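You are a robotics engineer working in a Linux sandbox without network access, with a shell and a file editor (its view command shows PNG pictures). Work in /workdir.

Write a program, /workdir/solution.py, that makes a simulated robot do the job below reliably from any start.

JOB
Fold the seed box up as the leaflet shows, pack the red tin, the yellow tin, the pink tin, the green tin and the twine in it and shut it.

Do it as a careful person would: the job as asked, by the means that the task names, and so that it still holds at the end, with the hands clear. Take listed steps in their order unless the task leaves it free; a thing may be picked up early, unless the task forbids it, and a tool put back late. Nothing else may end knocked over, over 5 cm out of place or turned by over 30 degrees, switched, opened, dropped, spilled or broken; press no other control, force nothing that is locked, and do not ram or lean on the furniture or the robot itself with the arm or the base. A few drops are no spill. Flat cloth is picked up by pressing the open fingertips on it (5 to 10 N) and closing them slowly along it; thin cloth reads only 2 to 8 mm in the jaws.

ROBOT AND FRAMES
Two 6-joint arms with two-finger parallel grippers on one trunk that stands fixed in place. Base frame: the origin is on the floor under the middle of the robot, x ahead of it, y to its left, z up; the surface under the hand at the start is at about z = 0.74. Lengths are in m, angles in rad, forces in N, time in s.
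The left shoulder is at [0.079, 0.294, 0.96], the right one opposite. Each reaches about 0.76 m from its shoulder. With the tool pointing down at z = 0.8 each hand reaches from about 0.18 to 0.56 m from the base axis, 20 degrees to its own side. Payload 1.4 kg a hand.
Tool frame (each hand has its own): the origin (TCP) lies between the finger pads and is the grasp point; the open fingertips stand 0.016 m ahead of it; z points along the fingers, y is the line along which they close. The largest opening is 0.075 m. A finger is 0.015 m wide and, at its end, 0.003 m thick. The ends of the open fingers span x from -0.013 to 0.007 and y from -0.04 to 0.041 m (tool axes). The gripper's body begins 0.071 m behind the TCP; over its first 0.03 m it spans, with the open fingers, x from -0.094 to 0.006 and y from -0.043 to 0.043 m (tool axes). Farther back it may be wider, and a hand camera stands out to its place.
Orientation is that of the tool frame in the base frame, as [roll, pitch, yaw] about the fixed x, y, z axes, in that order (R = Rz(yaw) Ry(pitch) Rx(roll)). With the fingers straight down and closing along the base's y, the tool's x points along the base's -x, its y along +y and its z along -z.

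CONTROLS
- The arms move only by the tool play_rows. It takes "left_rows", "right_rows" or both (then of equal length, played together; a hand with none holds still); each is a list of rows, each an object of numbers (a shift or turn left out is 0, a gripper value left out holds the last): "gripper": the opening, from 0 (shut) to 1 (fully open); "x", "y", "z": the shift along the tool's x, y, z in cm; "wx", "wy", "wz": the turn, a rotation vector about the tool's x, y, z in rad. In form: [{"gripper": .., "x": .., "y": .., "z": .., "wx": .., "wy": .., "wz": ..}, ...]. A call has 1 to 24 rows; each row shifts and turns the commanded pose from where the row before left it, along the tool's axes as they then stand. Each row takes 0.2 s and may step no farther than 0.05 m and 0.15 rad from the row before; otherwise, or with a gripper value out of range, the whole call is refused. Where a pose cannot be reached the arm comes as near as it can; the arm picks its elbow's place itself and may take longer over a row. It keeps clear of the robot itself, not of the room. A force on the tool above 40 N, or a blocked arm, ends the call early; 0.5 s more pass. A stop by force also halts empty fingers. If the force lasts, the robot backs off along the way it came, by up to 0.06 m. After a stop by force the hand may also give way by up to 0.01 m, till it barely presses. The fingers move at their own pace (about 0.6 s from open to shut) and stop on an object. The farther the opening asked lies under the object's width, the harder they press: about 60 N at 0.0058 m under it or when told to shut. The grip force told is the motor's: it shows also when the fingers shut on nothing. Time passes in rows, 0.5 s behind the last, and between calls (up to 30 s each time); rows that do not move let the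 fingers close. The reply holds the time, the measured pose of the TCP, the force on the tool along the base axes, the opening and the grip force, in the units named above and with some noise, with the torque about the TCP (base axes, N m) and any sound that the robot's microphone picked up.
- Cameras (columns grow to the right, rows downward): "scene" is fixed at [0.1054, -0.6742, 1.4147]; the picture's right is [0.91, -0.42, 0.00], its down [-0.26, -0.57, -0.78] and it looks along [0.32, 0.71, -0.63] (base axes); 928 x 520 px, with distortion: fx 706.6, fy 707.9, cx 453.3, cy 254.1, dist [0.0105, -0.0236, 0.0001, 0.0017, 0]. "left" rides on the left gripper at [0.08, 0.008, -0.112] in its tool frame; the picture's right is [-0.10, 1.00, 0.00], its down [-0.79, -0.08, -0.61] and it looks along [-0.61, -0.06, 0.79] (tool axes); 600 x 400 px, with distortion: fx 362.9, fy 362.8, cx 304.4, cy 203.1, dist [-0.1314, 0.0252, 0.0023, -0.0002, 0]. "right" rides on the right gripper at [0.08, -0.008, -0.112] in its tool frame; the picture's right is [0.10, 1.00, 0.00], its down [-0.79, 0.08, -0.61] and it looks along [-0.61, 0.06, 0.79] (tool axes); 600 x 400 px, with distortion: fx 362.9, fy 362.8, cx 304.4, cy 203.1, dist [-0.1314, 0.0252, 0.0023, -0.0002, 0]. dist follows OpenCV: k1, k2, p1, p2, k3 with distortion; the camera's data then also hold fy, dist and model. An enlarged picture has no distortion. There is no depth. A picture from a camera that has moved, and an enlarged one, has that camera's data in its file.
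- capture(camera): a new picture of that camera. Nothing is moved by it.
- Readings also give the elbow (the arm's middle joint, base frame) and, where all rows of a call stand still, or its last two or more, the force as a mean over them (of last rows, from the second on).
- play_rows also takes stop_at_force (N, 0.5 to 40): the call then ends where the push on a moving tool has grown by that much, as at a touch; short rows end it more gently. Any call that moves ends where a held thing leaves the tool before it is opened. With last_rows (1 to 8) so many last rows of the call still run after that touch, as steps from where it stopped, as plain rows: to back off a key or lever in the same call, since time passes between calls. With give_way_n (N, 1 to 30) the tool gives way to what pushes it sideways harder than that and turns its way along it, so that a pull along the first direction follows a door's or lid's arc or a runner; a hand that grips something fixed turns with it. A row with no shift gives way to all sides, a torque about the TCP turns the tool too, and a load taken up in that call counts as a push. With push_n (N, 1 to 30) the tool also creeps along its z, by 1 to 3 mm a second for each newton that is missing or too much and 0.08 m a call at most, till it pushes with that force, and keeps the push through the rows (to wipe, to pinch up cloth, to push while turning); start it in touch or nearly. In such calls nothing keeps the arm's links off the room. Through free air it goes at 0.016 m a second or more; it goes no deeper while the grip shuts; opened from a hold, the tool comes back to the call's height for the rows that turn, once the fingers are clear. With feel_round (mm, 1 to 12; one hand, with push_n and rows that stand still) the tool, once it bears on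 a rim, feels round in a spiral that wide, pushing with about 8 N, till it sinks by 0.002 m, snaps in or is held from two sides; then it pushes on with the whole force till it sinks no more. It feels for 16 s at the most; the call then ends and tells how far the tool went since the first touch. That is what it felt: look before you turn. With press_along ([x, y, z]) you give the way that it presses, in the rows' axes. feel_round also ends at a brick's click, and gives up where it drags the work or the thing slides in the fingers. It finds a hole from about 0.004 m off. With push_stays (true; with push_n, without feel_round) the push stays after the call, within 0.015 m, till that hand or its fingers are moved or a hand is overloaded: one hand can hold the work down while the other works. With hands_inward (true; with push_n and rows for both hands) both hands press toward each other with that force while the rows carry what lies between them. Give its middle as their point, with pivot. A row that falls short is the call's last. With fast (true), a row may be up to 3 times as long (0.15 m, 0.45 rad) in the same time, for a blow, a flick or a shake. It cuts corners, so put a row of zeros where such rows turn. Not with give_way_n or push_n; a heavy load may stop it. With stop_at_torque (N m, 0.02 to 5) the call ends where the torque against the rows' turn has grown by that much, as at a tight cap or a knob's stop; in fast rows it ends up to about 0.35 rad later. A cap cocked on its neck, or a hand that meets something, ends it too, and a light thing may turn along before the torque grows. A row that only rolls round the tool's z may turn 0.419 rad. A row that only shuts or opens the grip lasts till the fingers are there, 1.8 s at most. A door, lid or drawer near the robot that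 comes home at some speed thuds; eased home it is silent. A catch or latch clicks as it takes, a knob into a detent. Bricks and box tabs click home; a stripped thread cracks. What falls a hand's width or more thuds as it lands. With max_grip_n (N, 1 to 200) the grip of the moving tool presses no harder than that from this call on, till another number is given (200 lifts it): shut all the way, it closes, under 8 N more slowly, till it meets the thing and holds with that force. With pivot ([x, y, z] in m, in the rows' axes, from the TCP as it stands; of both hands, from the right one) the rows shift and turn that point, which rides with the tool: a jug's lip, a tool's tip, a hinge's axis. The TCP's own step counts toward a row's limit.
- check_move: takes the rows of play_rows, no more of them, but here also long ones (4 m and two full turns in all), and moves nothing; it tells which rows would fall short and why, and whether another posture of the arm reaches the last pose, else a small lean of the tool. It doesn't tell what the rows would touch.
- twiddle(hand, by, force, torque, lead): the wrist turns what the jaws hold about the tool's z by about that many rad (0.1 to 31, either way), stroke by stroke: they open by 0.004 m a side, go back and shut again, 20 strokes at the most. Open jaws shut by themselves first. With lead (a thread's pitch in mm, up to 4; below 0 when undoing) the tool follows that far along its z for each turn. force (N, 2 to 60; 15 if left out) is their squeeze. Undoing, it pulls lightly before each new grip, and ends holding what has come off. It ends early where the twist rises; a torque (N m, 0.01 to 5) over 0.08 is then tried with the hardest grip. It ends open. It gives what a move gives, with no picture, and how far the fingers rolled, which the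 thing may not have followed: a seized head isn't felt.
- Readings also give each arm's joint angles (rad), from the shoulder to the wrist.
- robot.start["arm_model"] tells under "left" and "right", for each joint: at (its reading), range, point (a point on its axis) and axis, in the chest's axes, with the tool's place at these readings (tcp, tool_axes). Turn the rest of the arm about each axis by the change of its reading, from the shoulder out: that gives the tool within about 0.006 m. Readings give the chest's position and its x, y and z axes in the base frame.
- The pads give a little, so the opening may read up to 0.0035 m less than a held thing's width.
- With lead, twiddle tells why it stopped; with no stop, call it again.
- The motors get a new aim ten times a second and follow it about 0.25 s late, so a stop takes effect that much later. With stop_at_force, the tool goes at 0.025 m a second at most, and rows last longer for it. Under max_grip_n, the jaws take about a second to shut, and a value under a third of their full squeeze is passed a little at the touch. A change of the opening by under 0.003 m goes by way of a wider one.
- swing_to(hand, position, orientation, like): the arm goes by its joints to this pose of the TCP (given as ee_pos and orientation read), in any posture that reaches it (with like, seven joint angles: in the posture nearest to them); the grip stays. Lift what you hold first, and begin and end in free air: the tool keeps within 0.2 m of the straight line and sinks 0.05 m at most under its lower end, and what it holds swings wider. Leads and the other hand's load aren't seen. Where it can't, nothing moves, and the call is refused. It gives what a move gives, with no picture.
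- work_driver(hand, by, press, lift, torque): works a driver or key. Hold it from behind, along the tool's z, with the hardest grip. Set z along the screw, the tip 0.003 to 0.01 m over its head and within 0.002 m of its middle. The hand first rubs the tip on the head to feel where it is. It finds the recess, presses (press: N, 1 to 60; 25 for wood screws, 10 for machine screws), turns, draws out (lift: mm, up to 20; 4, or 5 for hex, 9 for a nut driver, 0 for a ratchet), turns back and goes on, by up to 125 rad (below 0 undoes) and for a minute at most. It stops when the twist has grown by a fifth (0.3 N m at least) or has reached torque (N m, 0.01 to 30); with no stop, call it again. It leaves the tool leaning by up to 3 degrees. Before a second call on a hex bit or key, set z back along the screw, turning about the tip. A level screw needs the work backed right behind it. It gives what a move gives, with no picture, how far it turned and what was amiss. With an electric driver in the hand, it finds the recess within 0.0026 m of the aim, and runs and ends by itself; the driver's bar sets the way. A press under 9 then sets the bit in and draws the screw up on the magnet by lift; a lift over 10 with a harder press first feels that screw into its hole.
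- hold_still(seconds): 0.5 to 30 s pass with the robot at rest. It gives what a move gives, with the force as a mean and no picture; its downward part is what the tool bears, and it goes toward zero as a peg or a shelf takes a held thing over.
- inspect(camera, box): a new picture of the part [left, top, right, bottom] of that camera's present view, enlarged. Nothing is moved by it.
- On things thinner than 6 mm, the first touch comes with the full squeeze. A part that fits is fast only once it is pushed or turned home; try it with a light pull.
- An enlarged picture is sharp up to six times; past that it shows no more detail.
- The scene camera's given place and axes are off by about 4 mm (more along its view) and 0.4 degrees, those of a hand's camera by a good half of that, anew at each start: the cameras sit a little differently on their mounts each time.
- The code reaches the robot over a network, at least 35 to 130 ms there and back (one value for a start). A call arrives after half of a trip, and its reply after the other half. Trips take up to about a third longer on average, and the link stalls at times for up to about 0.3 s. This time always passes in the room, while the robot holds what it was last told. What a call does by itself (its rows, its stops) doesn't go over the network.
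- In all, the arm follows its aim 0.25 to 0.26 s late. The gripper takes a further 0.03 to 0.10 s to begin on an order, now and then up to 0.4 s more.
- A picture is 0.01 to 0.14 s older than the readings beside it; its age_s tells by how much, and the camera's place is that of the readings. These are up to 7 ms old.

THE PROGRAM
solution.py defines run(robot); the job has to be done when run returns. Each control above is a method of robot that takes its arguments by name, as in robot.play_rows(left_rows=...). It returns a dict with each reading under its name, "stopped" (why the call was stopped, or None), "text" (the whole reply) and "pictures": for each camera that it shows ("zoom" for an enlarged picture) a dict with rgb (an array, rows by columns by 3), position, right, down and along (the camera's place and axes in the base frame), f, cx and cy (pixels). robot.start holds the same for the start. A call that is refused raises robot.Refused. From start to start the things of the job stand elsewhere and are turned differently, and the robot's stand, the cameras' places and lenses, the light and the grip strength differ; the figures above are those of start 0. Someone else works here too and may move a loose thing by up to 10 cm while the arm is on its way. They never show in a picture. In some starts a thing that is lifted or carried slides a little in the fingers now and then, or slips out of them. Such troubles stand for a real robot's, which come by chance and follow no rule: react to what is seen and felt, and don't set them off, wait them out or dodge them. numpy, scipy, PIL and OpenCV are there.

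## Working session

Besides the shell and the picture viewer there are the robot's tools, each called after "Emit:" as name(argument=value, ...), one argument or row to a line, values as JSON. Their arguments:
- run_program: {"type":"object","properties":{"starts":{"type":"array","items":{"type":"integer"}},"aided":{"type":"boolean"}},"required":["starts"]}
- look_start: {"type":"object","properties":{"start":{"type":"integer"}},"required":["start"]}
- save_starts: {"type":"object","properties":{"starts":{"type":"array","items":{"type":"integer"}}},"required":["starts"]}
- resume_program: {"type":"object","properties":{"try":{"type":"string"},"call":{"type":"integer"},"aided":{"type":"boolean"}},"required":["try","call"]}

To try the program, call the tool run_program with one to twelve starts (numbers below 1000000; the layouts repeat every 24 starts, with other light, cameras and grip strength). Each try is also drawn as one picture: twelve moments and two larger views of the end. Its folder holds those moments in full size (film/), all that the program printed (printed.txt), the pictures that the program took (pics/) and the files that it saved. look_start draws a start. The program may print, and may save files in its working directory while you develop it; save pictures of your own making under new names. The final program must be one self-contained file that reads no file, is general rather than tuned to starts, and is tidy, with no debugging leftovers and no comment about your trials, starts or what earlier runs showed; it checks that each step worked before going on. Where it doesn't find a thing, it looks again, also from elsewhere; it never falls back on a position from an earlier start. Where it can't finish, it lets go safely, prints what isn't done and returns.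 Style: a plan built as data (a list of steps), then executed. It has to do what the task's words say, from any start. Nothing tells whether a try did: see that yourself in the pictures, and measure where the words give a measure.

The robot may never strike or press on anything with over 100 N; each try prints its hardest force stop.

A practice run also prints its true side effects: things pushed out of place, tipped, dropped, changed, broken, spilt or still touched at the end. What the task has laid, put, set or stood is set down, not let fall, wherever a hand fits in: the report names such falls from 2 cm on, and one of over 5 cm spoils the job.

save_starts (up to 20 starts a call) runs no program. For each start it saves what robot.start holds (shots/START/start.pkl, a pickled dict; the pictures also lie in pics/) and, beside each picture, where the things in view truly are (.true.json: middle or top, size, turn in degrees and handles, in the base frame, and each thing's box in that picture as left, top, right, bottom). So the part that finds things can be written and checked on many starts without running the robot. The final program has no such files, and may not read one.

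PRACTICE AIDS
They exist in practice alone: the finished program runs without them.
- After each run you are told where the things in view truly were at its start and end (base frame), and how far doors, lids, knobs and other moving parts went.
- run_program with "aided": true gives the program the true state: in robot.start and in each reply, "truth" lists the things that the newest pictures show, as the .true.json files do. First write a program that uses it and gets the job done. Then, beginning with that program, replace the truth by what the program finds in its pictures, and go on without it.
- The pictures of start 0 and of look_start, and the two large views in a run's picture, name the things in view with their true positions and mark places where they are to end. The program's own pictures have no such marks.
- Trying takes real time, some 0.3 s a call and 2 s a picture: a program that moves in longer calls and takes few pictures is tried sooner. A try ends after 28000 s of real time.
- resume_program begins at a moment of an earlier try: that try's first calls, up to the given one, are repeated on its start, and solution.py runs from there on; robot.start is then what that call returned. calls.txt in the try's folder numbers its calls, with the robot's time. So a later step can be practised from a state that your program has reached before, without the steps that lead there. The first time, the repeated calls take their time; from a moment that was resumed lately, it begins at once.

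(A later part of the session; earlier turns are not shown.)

```bash
cd /workdir; ls; wc -l dev/*.py; cat dev/mk; cat dev/d1.py dev/d3.py dev/dbg.py
```

```text
__pycache__
dev
pics
runs
shots
solution.py
start0
    62 dev/box.py
    37 dev/cam.py
     7 dev/d1.py
    39 dev/d2.py
     2 dev/d3.py
    74 dev/dbg.py
    35 dev/dv.py
    88 dev/eyes.py
    29 dev/fake.py
    13 dev/fakehook.py
   154 dev/flat.py
   565 dev/job.py
   120 dev/kin.py
     8 dev/mon.py
   203 dev/mot.py
     9 dev/off.py
    23 dev/p1.py
    26 dev/p2.py
    24 dev/p3.py
    44 dev/p4.py
    19 dev/p5.py
    25 dev/scan.py
     8 dev/sub.py
   221 dev/track.py
    11 dev/tt.py
   153 dev/world.py
  1999 total
#!/bin/bash
cd /workdir/dev; for f in kin cam box mot world flat track eyes job dbg "$@"; do cat $f.py; echo; echo; done > ../solution.py; python3 -m py_compile ../solution.py
Job.look=true_look
def _place(J):
    y=J.world.box[1,3]; J.drag(box_frame(.36,.085 if y<.1 else .26 if y>.2 else .17,0))
Job.place=_place
PLAN=[('survey','survey'),('far side','side','far side'),('place','place'),('near side','side','near side')]+[(n,'ear',n) for n in('far front ear','near front ear','far back ear','near back ear')]+[('front','front'),('roll','roll'),('far wing','wing','far wing'),('near wing','wing','near wing'),('flap','flap'),('shut','shut')]
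PLAN[8:8]=PLAN[4:8]
def run(robot): dev_run(robot,PLAN)
PLAN=[('survey','survey')]
def run(robot): dev_run(robot,PLAN)
import pickle, time, builtins, os, glob, traceback
TRIES=1; DEV=True; GAUGE=100.0
_LOG=open('log.txt','w')
def print(*a,**k): builtins.print(*a,file=_LOG,flush=True)
np.set_printoptions(precision=1, suppress=True, linewidth=200)
TNAMES={'left side':'far side','right side':'near side','left front ear':'far front ear','left back ear':'far back ear','right front ear':'near front ear','right back ear':'near back ear','front wall':'front','wall top':'top','inner wall':'inner','back wall':'back','lid':'lid','lid flap':'flap','left lid wing':'far wing','right lid wing':'near wing'}
short=lambda n:n if ' ' not in n else ''.join(w[0] for w in n.split()).upper()
LAST={}
def true_folds(r): return {TNAMES[t['name'][9:]]:t['now'] for t in r.get('truth') or [] if t['name'].startswith('seed box') and t['name'][9:] in TNAMES}
def true_box(r):
    b={t['name']:t for t in r.get('truth') or []}.get('seed box')
    return None if b is None else box_frame(b['centre'][0],b['centre'][1],np.radians(b['yaw']-180))
def tr(r):
    out=[]; b={t['name']:t for t in r.get('truth') or []}.get('seed box')
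    if b:
        s=f"box {b['centre'][0]*1000:.0f} {b['centre'][1]*1000:.0f} {b['yaw']%360-180:.0f}"+(f" tilt {b['tilt']}" if b['tilt'] else '')
        if LAST.get('box')!=s: out.append(s); LAST['box']=s
    for n,a in true_folds(r).items():
        if abs(LAST.get(n,0)-a)>1.0: out.append(f"{short(n)}={a:.0f}"); LAST[n]=a
    return ' '.join(out)
def rep(J,h,label=''):
    H=J.hands; B=J.world.box; a=H[h]; t=apply(inverse(B)@a.T,a.point)*1000; g=apply(inverse(B)@a.goal,a.point)*1000
    f=lambda v:' '.join(f'{x:.0f}' for x in v).replace('-0 ','0 ')
    print(f"[{H.reading['time_s']:.0f}]{label} {h[0].upper()} {f(t)} e {f(t-g)} w{a.width*1000:.1f}/{H.reading[h+'_finger_force']:.0f} n {f(B[:3,:3].T@a.needed())} |",tr(H.reading),*[l for l in H.reading['text'].split('\n') if 'click' in l or 'thud' in l])
def keep(E,view,reply):
    E.reply=reply; v=copy.copy(view); n=len(glob.glob('v*.pkl'))
    pickle.dump(dict(view=vars(v),box=E.world.box,fold=dict(E.world.fold),true_box=true_box(reply),true_fold=true_folds(reply),truth=reply.get('truth'),time=E.hands.reading['time_s'],errors={h:E.hands[h].error for h in HANDS}),open(f'v{n:03}.pkl','wb'))
def snap(J,r=0.22,c=(0,0,0.03)):
    v=SCENE[0]; p=apply(J.world.box,c); u=v.project(p); k=r*v.f[0]/np.linalg.norm(p-v.T[:3,3])
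    J.robot.inspect(camera='scene',box=[int(max(0,u[0]-k)),int(max(0,u[1]-k*.56)),int(min(927,u[0]+k)),int(min(519,u[1]+k*.56))])
SCENE=[]
def true_look(J,hand,*a,**k):
    J.eyes.picture(hand); r=J.eyes.reply
    J.world.fold.update(true_folds(r))
    if true_box(r) is not None: J.world.box=true_box(r)
    print('look',tr(r))
def pk(o):
    if type(o).__name__ in('Hold','Crease'): return {'__c':type(o).__name__,'v':vars(o)}
    if isinstance(o,tuple): return tuple(map(pk,o))
    return o
def unpk(o):
    if isinstance(o,dict) and '__c' in o:
        n=object.__new__(globals()[o['__c']]); vars(n).update(o['v']); return n
    if isinstance(o,tuple): return tuple(map(unpk,o))
    return o
class Counted:
    def __init__(s,robot,n=0): s.r=robot; s.n=n; s.start=robot.start; s.Refused=robot.Refused
    def __getattr__(s,k):
        def f(**a): s.n+=1; return getattr(s.r,k)(**a)
        return f
def dev_run(robot,plan,until=99):
    here=os.path.basename(os.getcwd()); st=here.split('start')[-1]; first=0; t=robot.start['time_s']; R=Counted(robot)
    if t>0:
        def key(p): return abs(float(p.split('_')[-1][:-4])-t)
        best=min(sorted(glob.glob(f'/workdir/runs/*_start{st}/ck_*.pkl'))[::-1],key=key); c=pickle.load(open(best,'rb')); print('resume',best,t)
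        R.start=c['start']; R.n=c['n']; J=Job(R); first=c['step']
        for h in HANDS: vars(J.hands[h]).update(c['arms'][h])
        vars(J.world).update(c['world']); vars(J).update({k:unpk(v) for k,v in c['job'].items()}); J.hands.take(robot.start)
    else: J=Job(R)
    SCENE.append(View(R.start['pictures']['scene']))
    for k,(title,step,*args) in enumerate(plan):
        if k<first or k>=until: continue
        print('==',k,title); t0=time.process_time()
        for attempt in range(TRIES):
            try:
                if attempt: J.withdraw(); J.look('left')
                getattr(J,step)(*args); break
            except Trouble as e: print('TROUBLE',str(e)[:200],'|',tr(J.hands.reading))
            except Exception: print(traceback.format_exc()[-700:]); return
        else: return
        J.hands.take(R.hold_still(seconds=0.5))
        job={k:pk(v) for k,v in vars(J).items() if k not in('robot','hands','world','router','eyes')}
        pickle.dump(dict(start=R.start,n=R.n,step=k+1,arms={h:vars(J.hands[h]) for h in HANDS},world=vars(J.world),job=job),open(f"ck_{k+1}_{J.hands.reading['time_s']}.pkl",'wb'))
        print(f"-- call {R.n} t {J.hands.reading['time_s']:.0f} cpu {time.process_time()-t0:.0f}")
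```

```bash
cd /workdir; cat dev/kin.py dev/cam.py dev/box.py
```

```text
import copy
from itertools import product
import numpy as np
from scipy.spatial.distance import cdist
from scipy.spatial.transform import Rotation as Rot

HANDS = ('left', 'right')
TABLE = 0.74
UP = np.array([0.0, 0.0, 1.0])
TIP = np.array([0.0, 0.0, 0.016])


def other_hand(hand):
    return HANDS[hand == 'left']


def unit(v):
    v = np.asarray(v, float)
    return v / np.linalg.norm(v)


def rot(axis, angle):
    x, y, z = axis
    k = np.array([[0, -z, y], [z, 0, -x], [-y, x, 0.0]])
    return np.eye(3) + np.sin(angle) * k + (1 - np.cos(angle)) * k @ k


def rx(a):
    c, s = np.cos(a), np.sin(a)
    return np.array([[1, 0, 0], [0, c, -s], [0, s, c]])


def ry(a):
    c, s = np.cos(a), np.sin(a)
    return np.array([[c, 0, s], [0, 1, 0], [-s, 0, c]])


def rz(a):
    c, s = np.cos(a), np.sin(a)
    return np.array([[c, -s, 0], [s, c, 0], [0, 0, 1]])


def rotvec(R):
    return Rot.from_matrix(R).as_rotvec()


def from_rotvec(w):
    a = np.linalg.norm(w)
    return np.eye(3) if a < 1e-12 else rot(np.asarray(w) / a, a)


def pose(R, p):
    T = np.eye(4)
    T[:3, :3], T[:3, 3] = R, p
    return T


def inverse(T):
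    return pose(T[:3, :3].T, -T[:3, :3].T @ T[:3, 3])


def apply(T, p):
    return np.asarray(p) @ T[:3, :3].T + T[:3, 3]


SHOULDER = {'left': np.array([0.06, 0.3, 0.96]), 'right': np.array([0.06, -0.3, 0.96])}
UPPER, FORE, WRIST = 0.264, np.array([0.245, 0.0, 0.06]), 0.074
HAND = np.array([0.1663, 0.0, -0.044])
Q_LOW = np.array([-2.58, -1.536, -1.536, -1.536, -1.536, -2.059])
Q_HIGH = np.array([2.58, 2.059, 1.483, 1.536, 1.536, 2.059])


def read_joints(hand, reading):
    q = np.array(reading[hand + '_joint angles'], float)[[0, 1, 3, 4, 5, 6]] - [0, 0, np.pi / 2, 0, np.pi / 2, 0]
    return q * ([-1, 1, 1, 1, 1, -1] if hand == 'left' else [1, 1, 1, 1, -1, 1])


def chain(hand, q):
    R0 = rz(q[0])
    p1 = SHOULDER[hand] + R0[:, 0] * 0.02
    R1 = R0 @ ry(q[1])
    p2 = p1 + R1[:, 2] * UPPER
    R2 = R1 @ ry(q[2])
    p3 = p2 + R2 @ FORE
    R3 = R2 @ ry(q[3])
    p4 = p3 + R3[:, 0] * WRIST
    R4 = R3 @ rz(q[4])
    R5 = R4 @ rx(q[5])
    points = np.array([SHOULDER[hand], p1, p2, p3, p4, p4])
    axes = np.array([UP, R0[:, 1], R0[:, 1], R0[:, 1], R3[:, 2], R4[:, 0]])
    return points, axes, pose(R5 @ ry(np.pi / 2), p4 + R5 @ HAND)


def forward(hand, q):
    return chain(hand, q)[2]


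def jacobian(hand, q, tool_point=np.zeros(3)):
    points, axes, T = chain(hand, q)
    return np.vstack([np.cross(axes, apply(T, tool_point) - points).T, axes.T])


def solve_joints(hand, T):
    R5 = T[:3, :3] @ ry(-np.pi / 2)
    w = T[:3, 3] - R5 @ HAND - SHOULDER[hand]
    q0 = np.arctan2(w[1], w[0])
    M = rz(-q0) @ R5
    pitch = np.arctan2(-M[2, 0], M[0, 0])
    q4 = np.arcsin(np.clip(M[1, 0], -1, 1))
    N = rz(-q4) @ ry(-pitch) @ M
    r = np.hypot(w[0], w[1]) - 0.02 - WRIST * np.cos(pitch)
    z = w[2] + WRIST * np.sin(pitch)
    fore = np.hypot(FORE[0], FORE[2])
    c = (r * r + z * z - UPPER ** 2 - fore ** 2) / (2 * UPPER * fore)
    bend = np.arccos(np.clip(c, -1, 1))
    q1 = np.arctan2(r, z) - np.arctan2(fore * np.sin(bend), UPPER + fore * np.cos(bend))
    q2 = bend - np.arctan2(FORE[0], FORE[2])
    q = np.array([q0, q1, q2, pitch - q1 - q2, q4, np.arctan2(N[2, 1], N[1, 1])])
    room = min(np.min(q - Q_LOW), np.min(Q_HIGH - q), 8 * (UPPER + fore - np.hypot(r, z)) - 0.05)
    return q, room
import cv2


class View:
    """A picture with the place and lens of the camera that took it."""

    def __init__(self, picture, T=None):
        self.rgb = picture['rgb']
        R = np.array([picture['right'], picture['down'], picture['along']], float).T
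        self.T = pose(Rot.from_matrix(R).as_matrix(), picture['position']) if T is None else T
        self.f = np.array([picture['f'], picture.get('fy', picture['f'])])
        self.c = np.array([picture['cx'], picture['cy']])
        self.dist = np.array(picture.get('dist', np.zeros(5)), float)
        self.size = np.array(self.rgb.shape[1::-1])

    def lens(self, q):
        z = np.maximum(q[..., 2], 1e-3)
        x, y = q[..., 0] / z, q[..., 1] / z
        k1, k2, p1, p2, k3 = self.dist
        r2 = np.minimum(x * x + y * y, 2.0)
        k = 1 + r2 * (k1 + r2 * (k2 + r2 * k3))
        xd = x * k + 2 * p1 * x * y + p2 * (r2 + 2 * x * x)
        yd = y * k + 2 * p2 * x * y + p1 * (r2 + 2 * y * y)
        return np.stack([xd, yd], -1) * self.f + self.c

    def project(self, points):
        return self.lens(apply(inverse(self.T), points))

    def rays(self, pixels):
        K = np.array([[self.f[0], 0, self.c[0]], [0, self.f[1], self.c[1]], [0, 0, 1]])
        stop = (cv2.TERM_CRITERIA_COUNT, 20, 0)
        xy = cv2.undistortPointsIter(np.asarray(pixels, float).reshape(-1, 1, 2), K, self.dist, None, None, stop)[:, 0]
        return np.c_[xy, np.ones(len(xy))] @ self.T[:3, :3].T

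    def on_level(self, pixels, z):
        d = self.rays(pixels)
        return self.T[:3, 3] + d * ((z - self.T[2, 3]) / d[:, 2:])
# The blank in its own frame (mm): u across it (far side positive), v toward the front wall, w up.
CARD = 0.003
MID = TABLE + CARD / 2


def mirrored(points):
    return [(-u, v) for u, v in points]


def both_halves(points):
    return points + mirrored(points)[::-1]


def make_panels():
    panels = {
        'floor': (None, (0, 0), (1, 0), both_halves([(96.5, -76.5), (96.5, 76.5)])),
        'front': ('floor', (0, 76.6), (1, 0), both_halves([(97, 76.6), (97, 127.8)])),
        'top': ('front', (0, 127.8), (1, 0), both_halves([(93.5, 127.8), (93.5, 134.2)])),
        'inner': ('top', (0, 134.2), (1, 0), both_halves([(93.5, 134.2), (91.5, 184)])),
        'back': ('floor', (0, -76.6), (-1, 0), both_halves([(97, -127.8), (97, -76.6)])),
        'lid': ('back', (0, -127.8), (-1, 0), both_halves([(92.5, -271), (92.5, -127.8)])),
        'flap': ('lid', (0, -271), (-1, 0), both_halves([(74, -314.5), (86, -271)])),
    }
    ear = [(100, 73.3), (146, 73.3), (146, 114), (137, 132), (100, 132)]
    wing = [(92.5, -265), (134.5, -249), (134.5, -182), (123, -159), (109, -141.5), (92.5, -133.5)]
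    for s, name in ((1, 'far'), (-1, 'near')):
        def put(points, t=1):
            return [(s * u, t * v) for u, v in points][::s * t]
        side = name + ' side'
        panels[side] = ('floor', (96.5 * s, 0), (0, -s), put([(96.5, -73.3), (148, -73.3), (148, 73.3), (96.5, 73.3)]))
        panels[name + ' front ear'] = (side, (0, 73.3), (1, 0), put(ear))
        panels[name + ' back ear'] = (side, (0, -73.3), (-1, 0), put(ear, -1))
        panels[name + ' wing'] = ('lid', (92.5 * s, 0), (0, -s), put(wing))
    return {k: (parent, np.array([*p, 0]) / 1000, np.array([*a, 0.0]), np.array(outline, float) / 1000)
            for k, (parent, p, a, outline) in panels.items()}


PANELS = make_panels()


def panel_frames(T, angles):
    """The place of each panel's flat coordinates, for a box at T with these fold angles (rad)."""
    frames = {}
    for name, (parent, point, axis, _) in PANELS.items():
        if parent is None:
            frames[name] = T
        else:
            R = rot(axis, angles.get(name, 0.0))
            frames[name] = frames[parent] @ pose(R, point - R @ point)
    return frames


def box_frame(x, y, yaw):
    return pose(rz(yaw), [x, y, MID])


def moved(box, change):
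    return box @ box_frame(*change) @ pose(np.eye(3), [0, 0, -MID])


def yaw_of(T):
    return np.arctan2(T[1, 0], T[0, 0])
```

```bash
cd /workdir; cat dev/mot.py
```

```text
DOWN = np.diag([-1.0, 1.0, -1.0])
OPEN = 0.075
FRICTION = np.array([4.5, 13.5, 8.0, 4.5, 7.5, 7.5]) / 1000
STIFFNESS = np.array([80.0, 80.0, 80.0, 10.0, 10.0, 10.0])
PLAY = 0.0022
MOST_LEAD = 0.2
# An arm's errors: joint zeros, shift and tilt of its mount, shift and turn of its camera.
ERROR_SPREAD = np.array([0.035] * 6 + [0.01, 0.005, 0.004] + [0.01] * 2 + [0.0015] * 3 + [0.004] * 3)


class Trouble(Exception):
    pass


def attitude(yaw, pitch=0.0, roll=0.0):
    """Fingers down, pitched away from the camera, rolled along the closing line, then turned (degrees)."""
    y, p, r = np.radians([yaw, pitch, roll])
    return rz(y) @ rx(r) @ ry(-p) @ DOWN


def at_tip(R, tip):
    return pose(R, np.asarray(tip) - R @ TIP)


def between(A, B, s):
    R = A[:3, :3] @ from_rotvec(s * rotvec(A[:3, :3].T @ B[:3, :3]))
    return at_tip(R, (1 - s) * apply(A, TIP) + s * apply(B, TIP))


def read_pose(hand, reading):
    return pose(Rot.from_euler('xyz', reading[hand + '_orientation']).as_matrix(), reading[hand + '_ee_pos'])


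def mount(hand, error):
    R = from_rotvec([error[9], error[10], 0.0])
    return pose(R, SHOULDER[hand] - R @ SHOULDER[hand] + error[6:9])


def wrist_sag(hand, q):
    points, axes, T = chain(hand, q)
    torque = np.sum(np.cross(apply(T, [-0.035, 0, -0.11]) - points, [0, 0, -9.0]) * axes, 1)
    return np.tanh(torque / 0.05) * [0, 0, 0, 0.004, 0.002, 0.004]


def true_pose(hand, q, side, error):
    return mount(hand, error) @ forward(hand, q + error[:6] + wrist_sag(hand, q) - PLAY * side)


class Key:
    """Where a hand is to be: tool pose, opening (m), and the force (N, base axes) that a point of it is to push with."""

    def __init__(self, T, grip=None, push=(0, 0, 0), point=TIP, speed=0.15, by_joints=False, rest=0):
        self.T, self.grip, self.push, self.point = T, grip, np.array(push, float), np.array(point, float)
        self.speed, self.by_joints, self.rest = speed, by_joints, rest


class Arm:
    def __init__(self, hand, reading):
        self.hand = hand
        self.error = np.zeros(17)
        self.side, self.bias, self.push = np.zeros(6), np.zeros(6), np.zeros(3)
        self.point, self.in_doubt = TIP, False
        self.sent = read_pose(hand, reading)
        self.read(reading)
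        self.aim = self.q.copy()
        self.grip = self.width

    def read(self, reading):
        self.q = solve_joints(self.hand, read_pose(self.hand, reading))[0]
        self.width = reading[self.hand + '_gripper_width']
        self.force = np.array(reading.get(self.hand + '_mean force', reading[self.hand + '_contact_force']))

    def restart(self, reading):
        self.sent, self.aim, self.push, self.bias = read_pose(self.hand, reading), self.q.copy(), np.zeros(3), np.zeros(6)
        self.in_doubt = True

    @property
    def T(self):
        return true_pose(self.hand, self.q, self.side, self.error)

    @property
    def tip(self):
        return apply(self.T, TIP)

    @property
    def goal(self):
        return true_pose(self.hand, self.aim, self.side, self.error)

    def needed(self):
        """The push that would bring the fingertips to their goal against what holds them now."""
        J = jacobian(self.hand, self.q, self.point)[:3]
        return self.push + np.linalg.solve(J / STIFFNESS @ J.T, apply(self.goal, self.point) - apply(self.T, self.point))

    def joints(self, T):
        q, room = solve_joints(self.hand, inverse(mount(self.hand, self.error)) @ T)
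        q = q - self.error[:6]
        return q - wrist_sag(self.hand, q), min(room + 0.03, np.min(q - Q_LOW), np.min(Q_HIGH - q))

    def share(self, q, push, point):
        """How much of a push the soft joints can give before the arm counts as blocked."""
        return MOST_LEAD / max(MOST_LEAD, np.abs(jacobian(self.hand, q, point)[:3].T @ push / STIFFNESS).max())

    def row(self, q, push, grip):
        """The row that leads the joints to q, allowing for their friction and for the push."""
        self.side = np.clip(self.side + (q - self.aim - PLAY * self.side) / 0.004, -1, 1)
        self.aim, self.push = q + PLAY * self.side, push * self.share(q, push, self.point)
        lead = jacobian(self.hand, q, self.point)[:3].T @ self.push / STIFFNESS
        command = np.clip(self.aim + FRICTION * self.side + self.bias + lead, Q_LOW + 0.005, Q_HIGH - 0.005)
        T = forward(self.hand, command)
        step = inverse(self.sent) @ T
        shift, turn = step[:3, 3], rotvec(step[:3, :3])
        share = min(1.0, 0.0495 / max(np.linalg.norm(shift), 1e-9), 0.149 / max(np.linalg.norm(turn), 1e-9))
        self.sent = self.sent @ pose(from_rotvec(turn * share), shift * share)
        row = dict(zip(('x', 'y', 'z', 'wx', 'wy', 'wz'), map(float, np.r_[100 * shift, turn] * share)))
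        if grip is not None and abs(grip - self.grip) > 1e-6:
            self.grip = grip
            row['gripper'] = float(np.clip(grip / OPEN, 0, 1))
        return row


class Hands:
    def __init__(self, robot):
        self.robot = robot
        self.reading, self.heard = robot.start, ''
        self.arm = {h: Arm(h, robot.start) for h in HANDS}

    def __getitem__(self, hand):
        return self.arm[hand]

    def take(self, reply):
        self.reading = reply
        self.heard += ''.join(line for line in reply['text'].split('\n') if line.startswith('heard'))
        for arm in self.arm.values():
            arm.read(reply)

    def play(self, rows, **options):
        count = len(next(iter(rows.values())))
        for k in range(0, count, 24):
            reply = self.robot.play_rows(**{h + '_rows': r[k:k + 24] for h, r in rows.items()}, **options)
            self.take(reply)
            if reply['stopped'] or 'short by' in reply['text']:
                for arm in self.arm.values():
                    arm.restart(reply)
                raise Trouble(reply['stopped'] or [line for line in reply['text'].split('\n') if 'short by' in line][0])

    def move(self, paths, **options):
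        """Leads each hand through its keys; the hands pass their n-th keys together."""
        for hand, path in paths.items():
            if min(self[hand].joints(key.T)[1] for key in path) < -0.01:
                raise Trouble(f'a pose is out of the {hand} arm\'s reach')
        rows = {h: [] for h in paths}
        for n in range(max(map(len, paths.values()))):
            keys = {h: path[min(n, len(path) - 1)] for h, path in paths.items()}
            legs = {h: self.leg(self[h], key) for h, key in keys.items()}
            count = max(c for c, _ in legs.values())
            rest = max(key.rest for key in keys.values())
            for h, key in keys.items():
                arm, grip, push, point = self[h], self[h].grip, self[h].push, self[h].point
                for k in range(count + rest):
                    s = min(1.0, (k + 1) / count)
                    width = None if key.grip is None else grip + s * (key.grip - grip)
                    if width is not None and s < 1 and min(abs(width - arm.grip), abs(width - key.grip)) < 0.0035:
                        width = None
                    arm.point = point + s * (key.point - point)
                    rows[h].append(arm.row(legs[h][1](s), push + s * (key.push - push), width))
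        self.play(rows, **options)

    def travel(self, hand, way):
        arm = self[hand]
        arm.bias = np.zeros(6)
        self.move({hand: [Key(true_pose(hand, q, 0, arm.error), speed=0.2, by_joints=True) for q in way]})
        if arm.in_doubt:
            arm.sent, arm.in_doubt = forward(hand, arm.q + FRICTION * arm.side), False
            self.move({hand: [Key(arm.goal, rest=1)]})

    @staticmethod
    def leg(arm, key):
        A, start = arm.goal, arm.aim - PLAY * arm.side
        end = arm.joints(key.T)[0]

        def joints(s):
            return start + s * (end - start) if key.by_joints else arm.joints(between(A, key.T, s))[0]
        poses = [forward(arm.hand, joints(s)) for s in np.linspace(0, 1, 5)]
        way = 4 * max(np.linalg.norm(P[:3, 3] - Q[:3, 3]) for P, Q in zip(poses, poses[1:]))
        turn = 4 * max(np.linalg.norm(rotvec(P[:3, :3].T @ Q[:3, :3])) for P, Q in zip(poses, poses[1:]))
        return max(1, int(np.ceil(max(way / min(0.2 * key.speed, 0.042), turn / min(1.6 * key.speed, 0.13)) - 0.05))), joints

    def settle(self, hands, within=0.0012, tries=3):
        """Works off what the joints' friction has left of the way; only for hands that touch nothing."""
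        for _ in range(tries):
            rows = {}
            for arm in map(self.arm.get, hands):
                if np.linalg.norm(apply(arm.goal, TIP) - arm.tip) > within:
                    miss, side = arm.aim - arm.q, arm.side.copy()
                    turned = (miss * side < 0) & (np.abs(miss) > 0.003)
                    arm.bias = np.clip(arm.bias + np.where(turned, 0.6, 1.0) * miss, -0.03, 0.03)
                    target = arm.aim - PLAY * side
                    arm.side = np.where(turned, np.sign(miss), side)
                    arm.aim = target + PLAY * arm.side
                    rows[arm.hand] = [arm.row(target, arm.push, None)]
            if not rows:
                break
            self.play(rows)
```

```bash
cd /workdir; cat dev/world.py
```

```text
def make_hand():
    """Balls (x, y, z, radius; tool frame, m) that cover the hand's body, and those of a finger from its pad outward."""
    body = [(x, y, -72, 15) for x in (-80, -56, -32, -8) for y in (-32, -11, 11, 32)]
    body += [(-44, 0, z, 33) for z in (-100, -130, -160)] + [(x, 0, -123, 11) for x in range(0, 70, 16)] + [(86, 0, -121, 22)]
    levels = ((13.5, -7, 2.5), (6, -14, 3), (-3, -22, 4), (-13, -31, 6), (-24, -42, 8), (-37, -56, 11), (-52, -90, 12))
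    finger = [(x, r, z, r) for z, edge, r in levels for x in np.linspace(6 - r, edge + r, 4)]
    return np.array(body) / 1000, np.array(finger) / 1000


BODY, FINGER = make_hand()
FINGER_BALLS = 2 * len(FINGER)
ROOM = 0.012


def balls(arm, q, width):
    """Centres and radii of balls that cover an arm: fingers first, then the hand's body, then the links."""
    points, _, T = chain(arm.hand, q + arm.error[:6])
    finger = FINGER + [0, width / 2, 0, 0]
    hand = np.vstack([finger, finger * [1, -1, 1, 1], BODY])
    links = [points[k] + s * (points[k + 1] - points[k]) for k in (1, 2) for s in np.linspace(0.2, 1, 5)] + [points[4]]
    centres = np.vstack([apply(T, hand[:, :3]), links])
    return apply(mount(arm.hand, arm.error), centres), np.r_[hand[:, 3], [0.05] * 5 + [0.044] * 5 + [0.04]]


def gap_between(first, second):
    return np.min(cdist(first[0], second[0]) - first[1][:, None] - second[1])


def gap_between_arms(first, second):
    """The room between two arms, less the distance that the robot itself keeps round its links."""
    links = first[1][:, None] > 0.035, second[1] > 0.035
    return np.min(cdist(first[0], second[0]) - first[1][:, None] - second[1] - np.where(links[0] | links[1], 0.05, 0.005))


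def make_edges(outline):
    along = np.roll(outline, -1, 0) - outline
    normals = np.c_[along[:, 1], -along[:, 0]] / np.linalg.norm(along, axis=1)[:, None]
    return normals, np.sum(normals * outline, 1)


EDGES = {name: make_edges(panel[3]) for name, panel in PANELS.items()}


def beyond_outline(name, points):
    normals, offsets = EDGES[name]
    return np.max(points[..., :2] @ normals.T - offsets, -1)


class World:
    """What is known of the box and of what else stands on the table."""

    def __init__(self):
        self.box = None
        self.fold = dict.fromkeys(PANELS, 0.0)
        self.clutter = np.zeros((0, 4))

    def frames(self, **changes):
        return panel_frames(self.box, {k: np.radians(changes.get(k, a)) for k, a in self.fold.items()})

    def gap_to_box(self, shape, frames):
        centres, radii = shape
        gap = 1.0
        for name, F in frames.items():
            local = apply(inverse(F), centres)
            gap = min(gap, np.min(np.hypot(np.maximum(beyond_outline(name, local), 0), local[:, 2]) - radii))
        return gap - CARD / 2

    def gap_to_room(self, shape):
        centres, radii = shape
        plate = np.hypot(np.maximum(centres[:, 0] - 0.16, 0), np.maximum(centres[:, 2] - 0.85, 0)) - radii
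        table = (centres[:, 2] - radii)[FINGER_BALLS:] - TABLE
        gap = min(plate.min(), table.min())
        return min(gap, gap_between(shape, (self.clutter[:, :3], self.clutter[:, 3]))) if len(self.clutter) else gap


def resting_joints(hand):
    return np.array([0.7 if hand == 'left' else -0.5, 0.05, 0.05, 1.3, 0.0, 0.0])


class Router:
    """Finds ways through free air for the arms."""

    def __init__(self, hands, world):
        self.hands, self.world = hands, world

    def gap(self, arm, q, frames, other):
        shape = balls(arm, q, arm.width)
        return min(self.world.gap_to_box(shape, frames), self.world.gap_to_room(shape), gap_between_arms(shape, other),
                   np.min(shape[0][:, 2] - shape[1]) - TABLE)

    def way(self, hand, start, end, other_joints):
        """Joint places that lead an arm from start to end, clear of everything; None if none is found."""
        arm, partner = self.hands[hand], self.hands[other_hand(hand)]
        frames, other = self.world.frames(), balls(partner, other_joints, partner.width)
        ends = [(forward(hand, q), self.gap(arm, q, frames, other)) for q in (start, end)]
        if gap_between_arms(balls(arm, end, arm.width), other) < 0:
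            return None

        def free(a, b):
            for s in sorted(np.linspace(0, 1, 3 + int(np.abs((b - a) * [3, 3, 3, 2, 2, 1]).max() / 0.08)), key=lambda s: abs(s - 0.5)):
                q = a + s * (b - a)
                place = forward(hand, q)[:3, 3]
                need = min([0.03] + [gap - 0.002 + 0.15 * np.linalg.norm(place - T[:3, 3]) for T, gap in ends])
                if self.gap(arm, q, frames, other) < need:
                    return False
            return True

        def raised(q, height):
            T = forward(hand, q)
            inward = (SHOULDER[hand] - T[:3, 3]) * [1, 1, 0]
            for share in (0, 0.1, 0.2):
                joints, room = solve_joints(hand, pose(T[:3, :3], T[:3, 3] + height * UP + share * inward))
                if room > 0:
                    return joints
            return q
        if free(start, end):
            return [end]
        lifts = [(raised(start, h), raised(end, h)) for h in (0.04, 0.09, 0.16)]
        for a, b in lifts:
            for places in ([b], [a], [a, b]):
                if all(map(free, [start] + places, places + [end])):
                    return places + [end]
        outs = [a for a, _ in lifts if free(start, a)][-1:]
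        ins = [b for _, b in lifts if free(b, end)][-1:]
        chance = np.random.default_rng(0)
        for n in range(80):
            via = (start + end) / 2 + chance.random() * (resting_joints(hand) - (start + end) / 2) + chance.normal(0, 0.3, 6)
            via = np.clip(via, Q_LOW + 0.2, Q_HIGH - 0.2)
            if solve_joints(hand, forward(hand, via))[1] > 0.1 and self.gap(arm, via, frames, other) > 0.03:
                a, b = (outs if n % 2 else []), (ins if n % 4 < 2 else [])
                if free(([start] + a)[-1], via) and free(via, (b + [end])[0]):
                    return a + [via] + b + [end]
        return None

    def go(self, **targets):
        """Brings hands to poses (None: to rest), one after the other; a hand without a target steps aside if need be."""
        goals = {h: resting_joints(h) if T is None else self.hands[h].joints(T)[0] for h, T in targets.items()}
        moves = list(goals.items())
        rests = [(h, resting_joints(h)) for h in HANDS]
        orders = [moves, moves[::-1]] + [[r] + m for r in rests for m in (moves, moves[::-1])] + [rests + moves, rests[::-1] + moves]
        for order in orders:
            places, legs = {h: self.hands[h].aim for h in HANDS}, []
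            for hand, q in order:
                if np.abs(q - places[hand]).max() > 0.01:
                    legs.append((hand, self.way(hand, places[hand], q, places[other_hand(hand)])))
                    places[hand] = q
                    if legs[-1][1] is None:
                        break
            else:
                for hand, way in legs:
                    self.hands.travel(hand, way)
                return
        raise Trouble('no free way for the arms')
```

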